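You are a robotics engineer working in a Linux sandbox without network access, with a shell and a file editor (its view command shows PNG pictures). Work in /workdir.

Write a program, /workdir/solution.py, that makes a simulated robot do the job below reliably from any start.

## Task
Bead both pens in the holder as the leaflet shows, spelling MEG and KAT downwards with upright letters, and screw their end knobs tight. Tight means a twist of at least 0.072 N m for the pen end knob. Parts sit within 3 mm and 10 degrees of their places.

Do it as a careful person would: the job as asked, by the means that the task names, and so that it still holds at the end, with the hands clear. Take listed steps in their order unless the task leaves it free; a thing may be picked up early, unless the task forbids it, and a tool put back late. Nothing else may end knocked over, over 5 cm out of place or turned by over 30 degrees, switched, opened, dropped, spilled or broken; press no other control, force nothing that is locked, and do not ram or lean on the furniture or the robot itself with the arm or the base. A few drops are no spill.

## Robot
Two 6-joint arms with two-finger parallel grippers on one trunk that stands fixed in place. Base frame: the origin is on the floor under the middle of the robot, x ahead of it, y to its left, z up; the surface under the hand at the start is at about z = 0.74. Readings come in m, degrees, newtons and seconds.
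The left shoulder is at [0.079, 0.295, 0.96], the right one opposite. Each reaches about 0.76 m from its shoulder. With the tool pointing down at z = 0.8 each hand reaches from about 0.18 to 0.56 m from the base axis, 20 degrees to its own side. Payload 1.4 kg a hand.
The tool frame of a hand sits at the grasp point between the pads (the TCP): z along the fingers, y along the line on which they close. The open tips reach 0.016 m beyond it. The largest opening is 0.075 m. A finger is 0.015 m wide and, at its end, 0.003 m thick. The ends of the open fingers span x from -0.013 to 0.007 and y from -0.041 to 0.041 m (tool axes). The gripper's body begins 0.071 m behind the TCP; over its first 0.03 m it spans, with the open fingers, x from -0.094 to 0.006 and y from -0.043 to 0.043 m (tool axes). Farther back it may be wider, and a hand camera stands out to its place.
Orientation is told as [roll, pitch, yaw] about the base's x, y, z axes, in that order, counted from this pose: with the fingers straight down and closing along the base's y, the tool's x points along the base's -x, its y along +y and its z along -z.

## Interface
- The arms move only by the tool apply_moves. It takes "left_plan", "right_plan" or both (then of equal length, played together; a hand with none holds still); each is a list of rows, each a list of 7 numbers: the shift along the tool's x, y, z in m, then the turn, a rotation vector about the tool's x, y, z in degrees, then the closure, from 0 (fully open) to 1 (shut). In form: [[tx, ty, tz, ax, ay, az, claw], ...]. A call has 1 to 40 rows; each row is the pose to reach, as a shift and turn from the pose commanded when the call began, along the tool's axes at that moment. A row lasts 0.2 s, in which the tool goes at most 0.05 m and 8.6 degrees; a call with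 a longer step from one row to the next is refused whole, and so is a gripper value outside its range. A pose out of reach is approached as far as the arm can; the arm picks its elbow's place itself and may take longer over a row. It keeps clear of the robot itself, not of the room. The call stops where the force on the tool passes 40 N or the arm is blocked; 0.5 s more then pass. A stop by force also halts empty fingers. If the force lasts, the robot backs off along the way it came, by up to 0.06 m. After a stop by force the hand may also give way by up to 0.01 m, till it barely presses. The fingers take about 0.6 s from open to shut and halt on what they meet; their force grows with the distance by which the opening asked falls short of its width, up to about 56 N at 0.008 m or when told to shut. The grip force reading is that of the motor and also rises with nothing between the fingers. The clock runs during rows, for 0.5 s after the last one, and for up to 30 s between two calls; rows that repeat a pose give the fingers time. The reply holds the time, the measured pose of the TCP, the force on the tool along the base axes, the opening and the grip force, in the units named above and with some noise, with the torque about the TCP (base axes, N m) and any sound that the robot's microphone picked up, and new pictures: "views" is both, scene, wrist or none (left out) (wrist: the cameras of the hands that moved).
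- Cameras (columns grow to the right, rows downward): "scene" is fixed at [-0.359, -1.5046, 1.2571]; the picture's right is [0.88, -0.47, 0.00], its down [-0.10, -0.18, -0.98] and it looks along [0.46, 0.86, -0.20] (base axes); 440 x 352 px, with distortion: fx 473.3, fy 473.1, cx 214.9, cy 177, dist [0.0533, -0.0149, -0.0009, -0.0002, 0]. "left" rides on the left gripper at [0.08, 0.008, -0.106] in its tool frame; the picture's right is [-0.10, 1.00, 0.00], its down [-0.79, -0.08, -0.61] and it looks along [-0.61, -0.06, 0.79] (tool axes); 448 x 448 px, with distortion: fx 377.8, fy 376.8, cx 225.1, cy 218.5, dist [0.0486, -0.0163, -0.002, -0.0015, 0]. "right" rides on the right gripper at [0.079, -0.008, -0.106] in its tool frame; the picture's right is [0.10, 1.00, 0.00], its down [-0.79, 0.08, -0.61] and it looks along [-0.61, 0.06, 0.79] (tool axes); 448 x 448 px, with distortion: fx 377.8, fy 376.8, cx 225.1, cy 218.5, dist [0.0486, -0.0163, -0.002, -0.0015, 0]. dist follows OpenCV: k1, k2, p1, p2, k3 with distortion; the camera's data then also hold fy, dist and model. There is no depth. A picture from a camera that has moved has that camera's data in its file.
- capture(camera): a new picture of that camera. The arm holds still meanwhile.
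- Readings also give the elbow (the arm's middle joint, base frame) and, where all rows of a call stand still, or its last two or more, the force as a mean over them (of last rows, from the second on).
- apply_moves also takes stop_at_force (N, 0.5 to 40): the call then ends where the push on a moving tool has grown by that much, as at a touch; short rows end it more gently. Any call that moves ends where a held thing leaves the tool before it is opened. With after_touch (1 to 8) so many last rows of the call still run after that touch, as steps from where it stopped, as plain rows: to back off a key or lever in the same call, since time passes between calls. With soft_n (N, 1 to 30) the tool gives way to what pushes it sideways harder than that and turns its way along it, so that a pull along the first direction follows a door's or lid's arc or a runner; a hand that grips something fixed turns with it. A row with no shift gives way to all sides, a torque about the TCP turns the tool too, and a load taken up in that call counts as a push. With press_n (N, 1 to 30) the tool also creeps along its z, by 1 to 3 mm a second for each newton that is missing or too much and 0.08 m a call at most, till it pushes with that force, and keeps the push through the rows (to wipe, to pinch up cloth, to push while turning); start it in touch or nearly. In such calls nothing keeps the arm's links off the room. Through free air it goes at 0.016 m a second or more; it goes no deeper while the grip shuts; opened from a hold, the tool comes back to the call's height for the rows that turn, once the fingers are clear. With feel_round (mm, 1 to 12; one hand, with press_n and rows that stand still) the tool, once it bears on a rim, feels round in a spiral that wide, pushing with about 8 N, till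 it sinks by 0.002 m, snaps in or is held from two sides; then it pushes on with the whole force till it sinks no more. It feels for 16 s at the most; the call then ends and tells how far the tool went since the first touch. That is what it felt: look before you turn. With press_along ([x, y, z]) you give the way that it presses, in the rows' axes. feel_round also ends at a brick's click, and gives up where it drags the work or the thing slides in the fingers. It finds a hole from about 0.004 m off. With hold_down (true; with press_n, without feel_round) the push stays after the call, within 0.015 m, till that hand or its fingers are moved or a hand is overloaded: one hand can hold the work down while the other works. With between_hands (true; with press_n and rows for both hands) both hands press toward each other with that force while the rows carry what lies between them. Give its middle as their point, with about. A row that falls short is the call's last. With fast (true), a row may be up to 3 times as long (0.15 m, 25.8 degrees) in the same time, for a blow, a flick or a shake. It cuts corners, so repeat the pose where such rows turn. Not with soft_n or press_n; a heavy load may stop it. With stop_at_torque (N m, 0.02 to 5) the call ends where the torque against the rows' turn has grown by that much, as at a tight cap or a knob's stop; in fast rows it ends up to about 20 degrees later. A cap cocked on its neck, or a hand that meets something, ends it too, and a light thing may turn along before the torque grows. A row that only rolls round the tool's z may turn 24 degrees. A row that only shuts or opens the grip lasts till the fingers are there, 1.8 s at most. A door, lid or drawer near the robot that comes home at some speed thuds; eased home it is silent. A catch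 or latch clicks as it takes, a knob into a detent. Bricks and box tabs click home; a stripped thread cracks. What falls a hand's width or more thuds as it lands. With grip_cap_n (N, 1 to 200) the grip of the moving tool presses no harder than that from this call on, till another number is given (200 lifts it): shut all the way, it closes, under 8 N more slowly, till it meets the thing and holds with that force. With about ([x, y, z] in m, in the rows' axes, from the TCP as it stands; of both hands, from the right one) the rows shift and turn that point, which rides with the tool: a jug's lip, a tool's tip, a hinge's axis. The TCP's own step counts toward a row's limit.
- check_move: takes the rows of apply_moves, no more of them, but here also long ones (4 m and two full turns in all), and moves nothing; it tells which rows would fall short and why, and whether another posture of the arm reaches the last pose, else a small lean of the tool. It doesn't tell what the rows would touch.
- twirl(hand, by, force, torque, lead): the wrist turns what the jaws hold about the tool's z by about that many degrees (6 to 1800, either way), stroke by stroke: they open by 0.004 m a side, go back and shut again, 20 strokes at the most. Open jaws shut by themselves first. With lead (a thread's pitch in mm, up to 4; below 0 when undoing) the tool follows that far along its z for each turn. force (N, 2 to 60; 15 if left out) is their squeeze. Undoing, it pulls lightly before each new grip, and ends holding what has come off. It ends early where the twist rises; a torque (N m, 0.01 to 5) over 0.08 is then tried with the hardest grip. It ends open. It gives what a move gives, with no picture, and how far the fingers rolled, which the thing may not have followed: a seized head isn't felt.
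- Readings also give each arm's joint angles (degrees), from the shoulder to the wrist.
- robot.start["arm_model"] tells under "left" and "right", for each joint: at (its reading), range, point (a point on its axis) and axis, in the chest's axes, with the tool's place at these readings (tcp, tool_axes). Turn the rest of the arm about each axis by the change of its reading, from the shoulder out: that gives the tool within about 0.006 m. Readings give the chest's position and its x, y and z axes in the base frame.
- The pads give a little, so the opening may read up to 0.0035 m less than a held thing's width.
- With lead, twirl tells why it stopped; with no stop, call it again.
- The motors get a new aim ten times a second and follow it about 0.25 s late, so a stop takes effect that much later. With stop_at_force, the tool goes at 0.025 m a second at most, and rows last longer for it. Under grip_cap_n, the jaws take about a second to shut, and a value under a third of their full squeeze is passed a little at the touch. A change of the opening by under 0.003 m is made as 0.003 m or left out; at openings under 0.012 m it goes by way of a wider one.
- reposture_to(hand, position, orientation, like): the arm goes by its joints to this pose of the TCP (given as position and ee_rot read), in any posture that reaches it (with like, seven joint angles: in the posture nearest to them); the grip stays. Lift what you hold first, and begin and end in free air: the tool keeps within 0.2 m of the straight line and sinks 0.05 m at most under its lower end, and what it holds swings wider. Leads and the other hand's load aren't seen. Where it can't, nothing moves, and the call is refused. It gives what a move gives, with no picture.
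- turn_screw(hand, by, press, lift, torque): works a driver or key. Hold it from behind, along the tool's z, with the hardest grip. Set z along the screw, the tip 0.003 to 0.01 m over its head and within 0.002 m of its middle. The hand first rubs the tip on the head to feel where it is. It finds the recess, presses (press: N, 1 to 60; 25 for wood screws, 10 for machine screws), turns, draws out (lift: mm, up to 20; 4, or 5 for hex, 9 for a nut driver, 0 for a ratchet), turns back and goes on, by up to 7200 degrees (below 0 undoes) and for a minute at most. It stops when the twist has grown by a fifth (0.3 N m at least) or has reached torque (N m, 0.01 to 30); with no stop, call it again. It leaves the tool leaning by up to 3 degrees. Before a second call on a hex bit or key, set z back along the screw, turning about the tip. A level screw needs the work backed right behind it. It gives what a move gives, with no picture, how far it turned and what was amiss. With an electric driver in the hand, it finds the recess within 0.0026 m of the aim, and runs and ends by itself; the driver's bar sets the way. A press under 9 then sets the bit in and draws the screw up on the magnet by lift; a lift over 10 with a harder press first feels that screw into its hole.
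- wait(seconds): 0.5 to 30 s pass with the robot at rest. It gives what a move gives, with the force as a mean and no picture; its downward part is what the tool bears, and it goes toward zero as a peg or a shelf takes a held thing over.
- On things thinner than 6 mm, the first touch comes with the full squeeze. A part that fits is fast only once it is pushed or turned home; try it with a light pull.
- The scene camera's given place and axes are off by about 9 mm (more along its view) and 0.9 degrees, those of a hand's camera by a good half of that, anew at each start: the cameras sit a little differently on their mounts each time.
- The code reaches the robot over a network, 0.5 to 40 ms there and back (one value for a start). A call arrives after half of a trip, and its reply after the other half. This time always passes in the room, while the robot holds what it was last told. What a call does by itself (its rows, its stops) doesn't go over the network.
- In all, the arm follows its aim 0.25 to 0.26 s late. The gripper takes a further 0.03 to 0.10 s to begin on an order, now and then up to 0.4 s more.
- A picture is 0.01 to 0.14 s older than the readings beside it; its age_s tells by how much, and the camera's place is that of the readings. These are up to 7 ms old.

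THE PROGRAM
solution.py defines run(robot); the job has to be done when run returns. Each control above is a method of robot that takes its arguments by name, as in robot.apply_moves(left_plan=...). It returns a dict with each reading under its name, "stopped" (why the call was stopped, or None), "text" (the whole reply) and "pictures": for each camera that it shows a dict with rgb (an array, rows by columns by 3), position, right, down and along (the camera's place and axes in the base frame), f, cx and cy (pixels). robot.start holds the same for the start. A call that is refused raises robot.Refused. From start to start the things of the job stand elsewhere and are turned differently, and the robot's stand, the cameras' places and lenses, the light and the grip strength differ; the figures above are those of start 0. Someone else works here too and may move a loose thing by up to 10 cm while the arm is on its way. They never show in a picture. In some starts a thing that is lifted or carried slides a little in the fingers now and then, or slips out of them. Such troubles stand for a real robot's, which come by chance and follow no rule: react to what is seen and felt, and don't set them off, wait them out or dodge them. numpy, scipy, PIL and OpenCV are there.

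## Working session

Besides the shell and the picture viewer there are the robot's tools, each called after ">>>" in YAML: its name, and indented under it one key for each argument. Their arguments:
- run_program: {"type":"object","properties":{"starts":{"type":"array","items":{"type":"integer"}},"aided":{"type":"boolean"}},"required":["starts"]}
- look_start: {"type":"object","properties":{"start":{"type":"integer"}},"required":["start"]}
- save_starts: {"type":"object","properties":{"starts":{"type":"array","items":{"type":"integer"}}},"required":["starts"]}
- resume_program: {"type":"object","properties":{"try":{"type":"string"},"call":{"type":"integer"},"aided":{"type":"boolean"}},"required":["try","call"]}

Start 0 reads:
t: 0.0
left_position: [0.3217, 0.2291, 0.9731]
left_ee_rot: [-0.1, 0.1, -0.1]
left_force: [-0.7, -0.2, -0.1]
left_moment: [0.0, 0.01, 0.02]
left_grip_width: 0.075
left_grasp_force: 0.1
left_joint angles: [13.0, 9.1, 0.0, 96.3, 74.6, 89.9, 13.0]
left_elbow: [0.1202, 0.2859, 1.221]
right_position: [0.2814, -0.4312, 0.971]
right_ee_rot: [-0.5, -0.1, -0.2]
right_force: [1.2, -0.4, -0.3]
right_moment: [-0.02, -0.01, -0.01]
right_grip_width: 0.075
right_grasp_force: 0.1
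right_joint angles: [-26.1, 4.9, 0.0, 101.5, 73.3, 90.4, -25.9]
right_elbow: [0.0979, -0.3191, 1.2231]
chest position: [0.0, 0.0001, 0.96]
chest axes: [[1.0, 0.0, 0.0], [0.0, 1.0, 0.0], [0.0, 0.0, 1.0]]
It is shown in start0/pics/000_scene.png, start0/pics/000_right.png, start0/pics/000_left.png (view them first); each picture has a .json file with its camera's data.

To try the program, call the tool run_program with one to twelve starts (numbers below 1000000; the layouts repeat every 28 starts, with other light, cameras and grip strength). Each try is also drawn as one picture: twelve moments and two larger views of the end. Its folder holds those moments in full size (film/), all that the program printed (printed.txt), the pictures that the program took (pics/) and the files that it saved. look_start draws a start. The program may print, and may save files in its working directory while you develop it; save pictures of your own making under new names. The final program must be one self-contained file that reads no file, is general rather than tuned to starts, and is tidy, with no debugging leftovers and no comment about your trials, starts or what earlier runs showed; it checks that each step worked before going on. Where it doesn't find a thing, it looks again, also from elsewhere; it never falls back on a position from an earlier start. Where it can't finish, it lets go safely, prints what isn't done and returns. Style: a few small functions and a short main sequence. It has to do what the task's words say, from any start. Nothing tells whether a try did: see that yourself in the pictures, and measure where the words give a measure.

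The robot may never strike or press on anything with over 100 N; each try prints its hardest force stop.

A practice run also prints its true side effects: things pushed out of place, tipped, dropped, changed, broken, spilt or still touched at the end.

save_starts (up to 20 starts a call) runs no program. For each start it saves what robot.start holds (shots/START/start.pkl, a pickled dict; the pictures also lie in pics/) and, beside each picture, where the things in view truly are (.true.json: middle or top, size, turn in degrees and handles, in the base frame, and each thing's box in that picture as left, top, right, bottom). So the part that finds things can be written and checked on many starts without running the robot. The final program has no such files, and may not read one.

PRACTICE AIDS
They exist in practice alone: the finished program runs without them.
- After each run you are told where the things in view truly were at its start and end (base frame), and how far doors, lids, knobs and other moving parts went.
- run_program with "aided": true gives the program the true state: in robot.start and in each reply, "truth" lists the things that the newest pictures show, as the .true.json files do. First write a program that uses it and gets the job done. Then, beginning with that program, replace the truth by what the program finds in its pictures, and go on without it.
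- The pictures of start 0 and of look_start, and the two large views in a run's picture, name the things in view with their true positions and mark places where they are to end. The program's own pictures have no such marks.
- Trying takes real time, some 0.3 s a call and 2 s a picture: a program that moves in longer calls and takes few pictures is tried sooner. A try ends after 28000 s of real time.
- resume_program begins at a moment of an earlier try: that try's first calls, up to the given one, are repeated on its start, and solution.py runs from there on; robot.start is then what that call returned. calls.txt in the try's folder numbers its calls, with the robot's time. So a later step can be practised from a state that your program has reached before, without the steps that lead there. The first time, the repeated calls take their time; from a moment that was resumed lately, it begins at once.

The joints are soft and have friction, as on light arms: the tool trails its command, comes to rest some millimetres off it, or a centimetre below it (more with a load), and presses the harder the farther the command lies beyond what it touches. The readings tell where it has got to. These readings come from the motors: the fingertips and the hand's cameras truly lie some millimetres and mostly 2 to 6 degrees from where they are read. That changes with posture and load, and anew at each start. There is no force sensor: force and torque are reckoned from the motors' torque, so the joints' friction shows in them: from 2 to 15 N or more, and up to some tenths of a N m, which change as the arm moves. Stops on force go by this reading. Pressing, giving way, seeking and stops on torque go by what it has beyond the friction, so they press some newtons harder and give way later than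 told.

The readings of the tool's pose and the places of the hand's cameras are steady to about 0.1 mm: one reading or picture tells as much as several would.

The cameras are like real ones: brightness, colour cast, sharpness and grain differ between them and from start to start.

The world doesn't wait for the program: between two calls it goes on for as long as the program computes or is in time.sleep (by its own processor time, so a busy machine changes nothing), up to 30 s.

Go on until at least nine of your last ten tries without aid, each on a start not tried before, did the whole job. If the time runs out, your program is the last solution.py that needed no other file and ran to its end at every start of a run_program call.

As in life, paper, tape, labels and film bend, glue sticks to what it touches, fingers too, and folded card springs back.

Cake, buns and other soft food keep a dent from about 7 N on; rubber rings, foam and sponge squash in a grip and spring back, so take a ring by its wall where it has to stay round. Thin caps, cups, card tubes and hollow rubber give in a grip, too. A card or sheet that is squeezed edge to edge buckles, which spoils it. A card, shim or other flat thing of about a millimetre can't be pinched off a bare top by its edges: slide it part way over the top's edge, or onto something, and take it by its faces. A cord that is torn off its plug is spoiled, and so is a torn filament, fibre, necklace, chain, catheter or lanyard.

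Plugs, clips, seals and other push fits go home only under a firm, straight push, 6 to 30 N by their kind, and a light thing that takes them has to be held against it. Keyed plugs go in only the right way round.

```bash
cd /workdir; ls -laR . | head -50; cat start0/pics/*.json; nproc; free -g; python3 -c "import cv2, scipy, numpy; print(cv2.__version__, scipy.__version__, numpy.__version__)"; python3 --version
```

```text
.:
total 16
drwxr-xr-x  4 agent agent 4096 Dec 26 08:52 .
drwxr-xr-x 22 root  root  4096 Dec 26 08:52 ..
drwxr-xr-x  2 agent agent 4096 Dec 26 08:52 pics
drwxr-xr-x  3 agent agent 4096 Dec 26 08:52 start0

./pics:
total 8
drwxr-xr-x 2 agent agent 4096 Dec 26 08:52 .
drwxr-xr-x 4 agent agent 4096 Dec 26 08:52 ..

./start0:
total 12
drwxr-xr-x 3 agent agent 4096 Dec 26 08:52 .
drwxr-xr-x 4 agent agent 4096 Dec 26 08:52 ..
drwxr-xr-x 2 agent agent 4096 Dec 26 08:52 pics

./start0/pics:
total 760
drwxr-xr-x 2 agent agent   4096 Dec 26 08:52 .
drwxr-xr-x 3 agent agent   4096 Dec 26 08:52 ..
-rw-r--r-- 1 agent agent    277 Jan  1  1970 000_left.json
-rw-r--r-- 1 agent agent 255535 Jan  1  1970 000_left.png
-rw-r--r-- 1 agent agent    278 Jan  1  1970 000_right.json
-rw-r--r-- 1 agent agent 289025 Jan  1  1970 000_right.png
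-rw-r--r-- 1 agent agent    276 Jan  1  1970 000_scene.json
-rw-r--r-- 1 agent agent 208335 Jan  1  1970 000_scene.png
{"position": [0.2409, 0.2358, 1.0794], "right": [0.0979, 0.9952, -0.0003], "down": [0.7876, -0.0773, 0.6114], "along": [0.6084, -0.06, -0.7914], "f": 377.8, "cx": 225.1, "cy": 218.5, "fy": 376.8, "dist": [0.0486, -0.0163, -0.002, -0.0015, 0], "model": "radial", "age_s": 0.015}{"position": [0.2023, -0.437, 1.0777], "right": [-0.0951, 0.9955, -0.0083], "down": [0.7863, 0.0802, 0.6127], "along": [0.6106, 0.0517, -0.7902], "f": 377.8, "cx": 225.1, "cy": 218.5, "fy": 376.8, "dist": [0.0486, -0.0163, -0.002, -0.0015, 0], "model": "radial", "age_s": 0.013}{"position": [-0.359, -1.5046, 1.2571], "right": [0.8813, -0.4725, 0.0], "down": [-0.0959, -0.1788, -0.9792], "along": [0.4627, 0.863, -0.2029], "f": 473.3, "cx": 214.9, "cy": 177.0, "fy": 473.1, "dist": [0.0533, -0.0149, -0.0009, -0.0002, 0], "model": "radial", "age_s": 0.1}2
               total        used        free      shared  buff/cache   available
Mem:               3           0           3           0           0           3
Swap:              0           0           0
4.12.0 1.16.1 2.3.5
Python 3.13.15
```

View /workdir/start0/pics/000_scene.png

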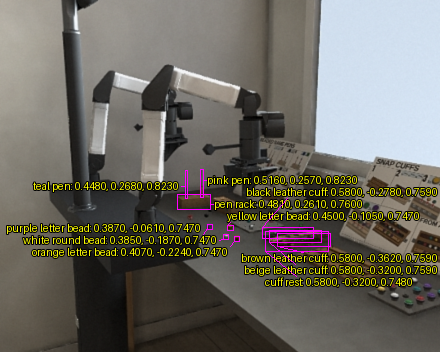

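View /workdir/start0/pics/000_right.png

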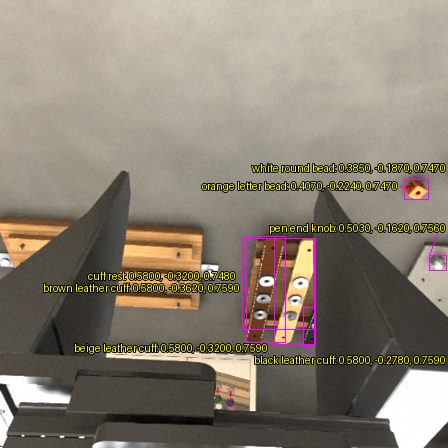

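View /workdir/start0/pics/000_left.png

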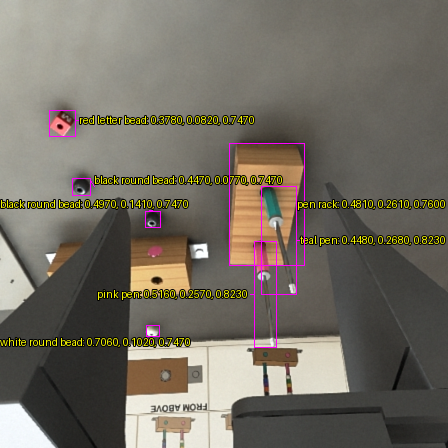

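>>> save_starts:
  starts: [0,1,2,3,4,5,6,7,8,9,10,11,12,13]

```text
shots/0: start.pkl, pics/000_scene.true.json, pics/000_right.true.json, pics/000_left.true.json
shots/1: start.pkl, pics/000_scene.true.json, pics/000_right.true.json, pics/000_left.true.json
shots/2: start.pkl, pics/000_scene.true.json, pics/000_right.true.json, pics/000_left.true.json
shots/3: start.pkl, pics/000_scene.true.json, pics/000_right.true.json, pics/000_left.true.json
shots/4: start.pkl, pics/000_scene.true.json, pics/000_right.true.json, pics/000_left.true.json
shots/5: start.pkl, pics/000_scene.true.json, pics/000_right.true.json, pics/000_left.true.json
shots/6: start.pkl, pics/000_scene.true.json, pics/000_right.true.json, pics/000_left.true.json
shots/7: start.pkl, pics/000_scene.true.json, pics/000_right.true.json, pics/000_left.true.json
shots/8: start.pkl, pics/000_scene.true.json, pics/000_right.true.json, pics/000_left.true.json
shots/9: start.pkl, pics/000_scene.true.json, pics/000_right.true.json, pics/000_left.true.json
shots/10: start.pkl, pics/000_scene.true.json, pics/000_right.true.json, pics/000_left.true.json
shots/11: start.pkl, pics/000_scene.true.json, pics/000_right.true.json, pics/000_left.true.json
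shots/12: start.pkl, pics/000_scene.true.json, pics/000_right.true.json, pics/000_left.true.json
shots/13: start.pkl, pics/000_scene.true.json, pics/000_right.true.json, pics/000_left.true.json
```

>>> look_start:
  start: 1

```text
t: 0.0
left_position: [0.3076, 0.1308, 1.004]
left_ee_rot: [-0.3, 0.0, -0.1]
left_force: [0.6, 0.7, 0.0]
left_moment: [0.0, -0.02, 0.01]
left_grip_width: 0.0751
left_grasp_force: 0.1
left_joint angles: [30.0, 14.4, 0.0, 82.8, 82.6, 89.8, 30.0]
left_elbow: [0.1341, 0.257, 1.2159]
right_position: [0.2751, -0.4408, 0.9953]
right_ee_rot: [-0.5, 0.0, -0.1]
right_force: [0.9, -1.1, 0.8]
right_moment: [0.01, 0.03, 0.0]
right_grip_width: 0.0751
right_grasp_force: 0.0
right_joint angles: [-28.3, 4.8, 0.0, 96.2, 78.8, 90.4, -28.2]
right_elbow: [0.097, -0.3199, 1.2231]
chest position: [-0.0, -0.0, 0.9598]
chest axes: [[1.0, 0.0, 0.0], [0.0, 1.0, 0.0], [0.0, 0.0, 1.0]]
pictures: runs/002_start1/pics/000_scene.png, runs/002_start1/pics/000_right.png, runs/002_start1/pics/000_left.png
```

```bash
cd /workdir; ls -R shots/0; for c in scene left right; do cat shots/0/pics/000_$c.true.json; echo; done; python3 -c "
import pickle
d=pickle.load(open('shots/0/start.pkl','rb'))
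for k,v in d.items():
    if k=='pictures':
        for c,p in v.items(): print(c,{a:(b if a!='rgb' else b.shape) for a,b in p.items()})
    else: print(k,repr(v))
"
```

```text
shots/0:
pics
start.pkl

shots/0/pics:
000_left.json
000_left.png
000_left.true.json
000_right.json
000_right.png
000_right.true.json
000_scene.json
000_scene.png
000_scene.true.json
{"time_s": 0.0, "things": [{"name": "pink pen", "centre": [0.516, 0.257, 0.823], "size": [0.011, 0.013, 0.155], "yaw": -96.0, "tilt": 0, "foot_top_z": [0.746, 0.901], "box": [200, 169, 203, 197]}, {"name": "white round bead", "centre": [0.706, 0.102, 0.747], "size": [0.017, 0.017, 0.014], "yaw": 161.0, "tilt": 0, "foot_top_z": [0.74, 0.754]}, {"name": "yellow letter bead", "centre": [0.45, -0.105, 0.747], "size": [0.014, 0.014, 0.014], "yaw": 19.0, "tilt": 0, "foot_top_z": [0.74, 0.754], "box": [227, 225, 233, 230]}, {"name": "red letter bead", "centre": [0.378, 0.082, 0.747], "size": [0.014, 0.014, 0.014], "yaw": -138.0, "tilt": 0, "foot_top_z": [0.74, 0.754]}, {"name": "white round bead", "centre": [0.385, -0.187, 0.747], "size": [0.017, 0.017, 0.014], "yaw": 59.0, "tilt": 0, "foot_top_z": [0.74, 0.754], "box": [223, 234, 228, 239]}, {"name": "teal pen", "centre": [0.448, 0.268, 0.823], "size": [0.011, 0.013, 0.155], "yaw": -96.0, "tilt": 2, "foot_top_z": [0.746, 0.901], "box": [185, 170, 187, 198]}, {"name": "black round bead", "centre": [0.447, 0.077, 0.747], "size": [0.017, 0.017, 0.014], "yaw": 81.0, "tilt": 0, "foot_top_z": [0.74, 0.754]}, {"name": "purple letter bead", "centre": [0.387, -0.061, 0.747], "size": [0.014, 0.014, 0.014], "yaw": -94.0, "tilt": 0, "foot_top_z": [0.74, 0.754], "box": [207, 224, 212, 229]}, {"name": "orange letter bead", "centre": [0.407, -0.224, 0.747], "size": [0.014, 0.014, 0.014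], "yaw": 67.0, "tilt": 0, "foot_top_z": [0.74, 0.754], "box": [234, 236, 239, 241]}, {"name": "black round bead", "centre": [0.497, 0.141, 0.747], "size": [0.017, 0.017, 0.014], "yaw": -140.0, "tilt": 0, "foot_top_z": [0.74, 0.754]}, {"name": "pen end knob", "centre": [0.503, -0.162, 0.756], "size": [0.014, 0.014, 0.016], "yaw": 90.0, "tilt": 0, "foot_top_z": [0.748, 0.763]}, {"name": "pen rack", "centre": [0.481, 0.261, 0.76], "size": [0.06, 0.13, 0.04], "yaw": -96.0, "tilt": 0, "foot_top_z": [0.74, 0.78], "box": [177, 194, 210, 209]}, {"name": "brown leather cuff", "centre": [0.58, -0.362, 0.759], "size": [0.204, 0.024, 0.007], "yaw": 0.0, "tilt": 0, "foot_top_z": [0.756, 0.763], "box": [277, 233, 330, 246]}, {"name": "beige leather cuff", "centre": [0.58, -0.32, 0.759], "size": [0.204, 0.024, 0.007], "yaw": 0.0, "tilt": 0, "foot_top_z": [0.756, 0.763], "box": [269, 230, 321, 242]}, {"name": "cuff rest", "centre": [0.58, -0.32, 0.748], "size": [0.12, 0.17, 0.016], "yaw": -90.0, "tilt": 0, "foot_top_z": [0.74, 0.756], "box": [265, 231, 328, 251]}, {"name": "black leather cuff", "centre": [0.58, -0.278, 0.759], "size": [0.204, 0.024, 0.007], "yaw": 0.0, "tilt": 0, "foot_top_z": [0.756, 0.763], "box": [262, 227, 313, 238]}]}
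{"time_s": 0.0, "things": [{"name": "pink pen", "centre": [0.516, 0.257, 0.823], "size": [0.011, 0.013, 0.155], "yaw": -96.0, "tilt": 0, "foot_top_z": [0.746, 0.901], "box": [254, 241, 276, 347]}, {"name": "white round bead", "centre": [0.706, 0.102, 0.747], "size": [0.017, 0.017, 0.014], "yaw": 161.0, "tilt": 0, "foot_top_z": [0.74, 0.754], "box": [146, 325, 159, 336]}, {"name": "yellow letter bead", "centre": [0.45, -0.105, 0.747], "size": [0.014, 0.014, 0.014], "yaw": 19.0, "tilt": 0, "foot_top_z": [0.74, 0.754]}, {"name": "red letter bead", "centre": [0.378, 0.082, 0.747], "size": [0.014, 0.014, 0.014], "yaw": -138.0, "tilt": 0, "foot_top_z": [0.74, 0.754], "box": [49, 110, 75, 136]}, {"name": "white round bead", "centre": [0.385, -0.187, 0.747], "size": [0.017, 0.017, 0.014], "yaw": 59.0, "tilt": 0, "foot_top_z": [0.74, 0.754]}, {"name": "teal pen", "centre": [0.448, 0.268, 0.823], "size": [0.011, 0.013, 0.155], "yaw": -96.0, "tilt": 2, "foot_top_z": [0.746, 0.901], "box": [261, 186, 296, 294]}, {"name": "black round bead", "centre": [0.447, 0.077, 0.747], "size": [0.017, 0.017, 0.014], "yaw": 81.0, "tilt": 0, "foot_top_z": [0.74, 0.754], "box": [72, 178, 90, 195]}, {"name": "purple letter bead", "centre": [0.387, -0.061, 0.747], "size": [0.014, 0.014, 0.014], "yaw": -94.0, "tilt": 0, "foot_top_z": [0.74, 0.754]}, {"name": "orange letter bead", "centre": [0.407, -0.224, 0.747], "size": [0.014, 0.014, 0.014], "yaw": 67.0, "tilt": 0, "foot_top_z": [0.74, 0.754]}, {"name": "black round bead", "centre": [0.497, 0.141, 0.747], "size": [0.017, 0.017, 0.014], "yaw": -140.0, "tilt": 0, "foot_top_z": [0.74, 0.754], "box": [145, 211, 160, 227]}, {"name": "pen end knob", "centre": [0.503, -0.162, 0.756], "size": [0.014, 0.014, 0.016], "yaw": 90.0, "tilt": 0, "foot_top_z": [0.748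, 0.763]}, {"name": "pen rack", "centre": [0.481, 0.261, 0.76], "size": [0.06, 0.13, 0.04], "yaw": -96.0, "tilt": 0, "foot_top_z": [0.74, 0.78], "box": [229, 143, 304, 265]}, {"name": "brown leather cuff", "centre": [0.58, -0.362, 0.759], "size": [0.204, 0.024, 0.007], "yaw": 0.0, "tilt": 0, "foot_top_z": [0.756, 0.763]}, {"name": "beige leather cuff", "centre": [0.58, -0.32, 0.759], "size": [0.204, 0.024, 0.007], "yaw": 0.0, "tilt": 0, "foot_top_z": [0.756, 0.763]}, {"name": "cuff rest", "centre": [0.58, -0.32, 0.748], "size": [0.12, 0.17, 0.016], "yaw": -90.0, "tilt": 0, "foot_top_z": [0.74, 0.756]}, {"name": "black leather cuff", "centre": [0.58, -0.278, 0.759], "size": [0.204, 0.024, 0.007], "yaw": 0.0, "tilt": 0, "foot_top_z": [0.756, 0.763]}]}
{"time_s": 0.0, "things": [{"name": "pink pen", "centre": [0.516, 0.257, 0.823], "size": [0.011, 0.013, 0.155], "yaw": -96.0, "tilt": 0, "foot_top_z": [0.746, 0.901]}, {"name": "white round bead", "centre": [0.706, 0.102, 0.747], "size": [0.017, 0.017, 0.014], "yaw": 161.0, "tilt": 0, "foot_top_z": [0.74, 0.754]}, {"name": "yellow letter bead", "centre": [0.45, -0.105, 0.747], "size": [0.014, 0.014, 0.014], "yaw": 19.0, "tilt": 0, "foot_top_z": [0.74, 0.754]}, {"name": "red letter bead", "centre": [0.378, 0.082, 0.747], "size": [0.014, 0.014, 0.014], "yaw": -138.0, "tilt": 0, "foot_top_z": [0.74, 0.754]}, {"name": "white round bead", "centre": [0.385, -0.187, 0.747], "size": [0.017, 0.017, 0.014], "yaw": 59.0, "tilt": 0, "foot_top_z": [0.74, 0.754], "box": [449, 165, 457, 182]}, {"name": "teal pen", "centre": [0.448, 0.268, 0.823], "size": [0.011, 0.013, 0.155], "yaw": -96.0, "tilt": 2, "foot_top_z": [0.746, 0.901]}, {"name": "black round bead", "centre": [0.447, 0.077, 0.747], "size": [0.017, 0.017, 0.014], "yaw": 81.0, "tilt":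 0, "foot_top_z": [0.74, 0.754]}, {"name": "purple letter bead", "centre": [0.387, -0.061, 0.747], "size": [0.014, 0.014, 0.014], "yaw": -94.0, "tilt": 0, "foot_top_z": [0.74, 0.754]}, {"name": "orange letter bead", "centre": [0.407, -0.224, 0.747], "size": [0.014, 0.014, 0.014], "yaw": 67.0, "tilt": 0, "foot_top_z": [0.74, 0.754], "box": [404, 179, 428, 199]}, {"name": "black round bead", "centre": [0.497, 0.141, 0.747], "size": [0.017, 0.017, 0.014], "yaw": -140.0, "tilt": 0, "foot_top_z": [0.74, 0.754]}, {"name": "pen end knob", "centre": [0.503, -0.162, 0.756], "size": [0.014, 0.014, 0.016], "yaw": 90.0, "tilt": 0, "foot_top_z": [0.748, 0.763], "box": [429, 255, 446, 270]}, {"name": "pen rack", "centre": [0.481, 0.261, 0.76], "size": [0.06, 0.13, 0.04], "yaw": -96.0, "tilt": 0, "foot_top_z": [0.74, 0.78]}, {"name": "brown leather cuff", "centre": [0.58, -0.362, 0.759], "size": [0.204, 0.024, 0.007], "yaw": 0.0, "tilt": 0, "foot_top_z": [0.756, 0.763], "box": [246, 236, 285, 342]}, {"name": "beige leather cuff", "centre": [0.58, -0.32, 0.759], "size": [0.204, 0.024, 0.007], "yaw": 0.0, "tilt": 0, "foot_top_z": [0.756, 0.763], "box": [274, 238, 314, 344]}, {"name": "cuff rest", "centre": [0.58, -0.32, 0.748], "size": [0.12, 0.17, 0.016], "yaw": -90.0, "tilt": 0, "foot_top_z": [0.74, 0.756], "box": [242, 238, 315, 329]}, {"name": "black leather cuff", "centre": [0.58, -0.278, 0.759], "size": [0.204, 0.024, 0.007], "yaw": 0.0, "tilt": 0, "foot_top_z": [0.756, 0.763], "box": [303, 307, 315, 345]}]}
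stopped None
text 't: 0.0\nleft_position: [0.3217, 0.2291, 0.9731]\nleft_ee_rot: [-0.1, 0.1, -0.1]\nleft_force: [-0.7, -0.2, -0.1]\nleft_moment: [0.0, 0.01, 0.02]\nleft_grip_width: 0.075\nleft_grasp_force: 0.1\nleft_joint angles: [13.0, 9.1, 0.0, 96.3, 74.6, 89.9, 13.0]\nleft_elbow: [0.1202, 0.2859, 1.221]\nright_position: [0.2814, -0.4312, 0.971]\nright_ee_rot: [-0.5, -0.1, -0.2]\nright_force: [1.2, -0.4, -0.3]\nright_moment: [-0.02, -0.01, -0.01]\nright_grip_width: 0.075\nright_grasp_force: 0.1\nright_joint angles: [-26.1, 4.9, 0.0, 101.5, 73.3, 90.4, -25.9]\nright_elbow: [0.0979, -0.3191, 1.2231]\nchest position: [0.0, 0.0001, 0.96]\nchest axes: [[1.0, 0.0, 0.0], [0.0, 1.0, 0.0], [0.0, 0.0, 1.0]]'
t 0.0
left_position [0.3217, 0.2291, 0.9731]
left_ee_rot [-0.1, 0.1, -0.1]
left_force [-0.7, -0.2, -0.1]
left_moment [0.0, 0.01, 0.02]
left_grip_width 0.075
left_grasp_force 0.1
left_joint angles [13.0, 9.1, 0.0, 96.3, 74.6, 89.9, 13.0]
left_elbow [0.1202, 0.2859, 1.221]
right_position [0.2814, -0.4312, 0.971]
right_ee_rot [-0.5, -0.1, -0.2]
right_force [1.2, -0.4, -0.3]
right_moment [-0.02, -0.01, -0.01]
right_grip_width 0.075
right_grasp_force 0.1
right_joint angles [-26.1, 4.9, 0.0, 101.5, 73.3, 90.4, -25.9]
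right_elbow [0.0979, -0.3191, 1.2231]
chest position [0.0, 0.0001, 0.96]
chest axes [[1.0, 0.0, 0.0], [0.0, 1.0, 0.0], [0.0, 0.0, 1.0]]
scene {'position': array([-0.359 , -1.5046,  1.2571]), 'right': array([ 0.8813, -0.4725,  0.    ]), 'down': array([-0.0959, -0.1788, -0.9792]), 'along': array([ 0.4627,  0.863 , -0.2029]), 'f': 473.3, 'cx': 214.9, 'cy': 177.0, 'fy': 473.1, 'dist': array([ 0.0533, -0.0149, -0.0009, -0.0002,  0.    ]), 'model': 'radial', 'age_s': 0.1, 'rgb': (352, 440, 3)}
right {'position': array([ 0.2023, -0.437 ,  1.0777]), 'right': array([-0.0951,  0.9955, -0.0083]), 'down': array([0.7863, 0.0802, 0.6127]), 'along': array([ 0.6106,  0.0517, -0.7902]), 'f': 377.8, 'cx': 225.1, 'cy': 218.5, 'fy': 376.8, 'dist': array([ 0.0486, -0.0163, -0.002 , -0.0015,  0.    ]), 'model': 'radial', 'age_s': 0.013, 'rgb': (448, 448, 3)}
left {'position': array([0.2409, 0.2358, 1.0794]), 'right': array([ 9.790e-02,  9.952e-01, -3.000e-04]), 'down': array([ 0.7876, -0.0773,  0.6114]), 'along': array([ 0.6084, -0.06  , -0.7914]), 'f': 377.8, 'cx': 225.1, 'cy': 218.5, 'fy': 376.8, 'dist': array([ 0.0486, -0.0163, -0.002 , -0.0015,  0.    ]), 'model': 'radial', 'age_s': 0.015, 'rgb': (448, 448, 3)}
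arm_model {'left': {'at': [13.02, 9.09, 0.0, 96.32, 74.63, 89.92, 12.96], 'range': [[-148.0, 173.0], [-88.0, 118.0], [0.0, 0.0], [2.0, 175.0], [-88.0, 88.0], [2.0, 178.0], [-118.0, 118.0]], 'point': [[0.06, 0.3, -0.0409], [0.0795, 0.2955, 0.0], [0.0795, 0.2955, 0.0], [0.1201, 0.2861, 0.2607], [0.3658, 0.2293, 0.2535], [0.4042, 0.2204, 0.1794], [0.3657, 0.2293, 0.1442]], 'axis': [[0.0, 0.0, -1.0], [0.2253, 0.9743, 0.0], [0.0, 0.0, 0.0], [0.2253, 0.9743, 0.0], [0.2253, 0.9743, 0.0], [0.9743, -0.2253, -0.0006], [0.001, 0.0013, 1.0]], 'slides': [False, False, False, False, False, False, False], 'tcp': [0.3216, 0.2292, 0.0132], 'tool_axes': [[-1.0, 0.001, 0.001], [0.001, 1.0, -0.0013], [-0.001, -0.0013, -1.0]]}, 'right': {'at': [-26.09, 4.95, 0.0, 101.46, 73.28, 90.43, -25.93], 'range': [[-148.0, 173.0], [-88.0, 118.0], [0.0, 0.0], [2.0, 175.0], [-88.0, 88.0], [2.0, 178.0], [-118.0, 118.0]], 'point': [[0.06, -0.3, -0.0409], [0.078, -0.3088, 0.0], [0.078, -0.3088, 0.0], [0.0984, -0.3188, 0.263], [0.3247, -0.4296, 0.2514], [0.3605, -0.4472, 0.1776], [0.3251, -0.4301, 0.1421]], 'axis': [[0.0, 0.0, 1.0], [0.4398, 0.8981, 0.0], [0.0, 0.0, 0.0], [0.4398, 0.8981, 0.0], [0.4398, 0.8981, 0.0], [-0.8981, 0.4398, -0.0055], [0.0016, -0.0092, -1.0]], 'slides': [False, False, False, False, False, False, False], 'tcp': [0.2813, -0.4312, 0.011], 'tool_axes': [[-1.0, 0.0028, -0.0016], [0.0028, 1.0, -0.0092], [0.0016, -0.0092, -1.0]]}}
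```

>>> save_starts:
  starts: [14,15,16,17,18,19,20,21,22,23,24,25,26,27]

```text
shots/14: start.pkl, pics/000_scene.true.json, pics/000_right.true.json, pics/000_left.true.json
shots/15: start.pkl, pics/000_scene.true.json, pics/000_right.true.json, pics/000_left.true.json
shots/16: start.pkl, pics/000_scene.true.json, pics/000_right.true.json, pics/000_left.true.json
shots/17: start.pkl, pics/000_scene.true.json, pics/000_right.true.json, pics/000_left.true.json
shots/18: start.pkl, pics/000_scene.true.json, pics/000_right.true.json, pics/000_left.true.json
shots/19: start.pkl, pics/000_scene.true.json, pics/000_right.true.json, pics/000_left.true.json
shots/20: start.pkl, pics/000_scene.true.json, pics/000_right.true.json, pics/000_left.true.json
shots/21: start.pkl, pics/000_scene.true.json, pics/000_right.true.json, pics/000_left.true.json
shots/22: start.pkl, pics/000_scene.true.json, pics/000_right.true.json, pics/000_left.true.json
shots/23: start.pkl, pics/000_scene.true.json, pics/000_right.true.json, pics/000_left.true.json
shots/24: start.pkl, pics/000_scene.true.json, pics/000_right.true.json, pics/000_left.true.json
shots/25: start.pkl, pics/000_scene.true.json, pics/000_right.true.json, pics/000_left.true.json
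shots/26: start.pkl, pics/000_scene.true.json, pics/000_right.true.json, pics/000_left.true.json
shots/27: start.pkl, pics/000_scene.true.json, pics/000_right.true.json, pics/000_left.true.json
```

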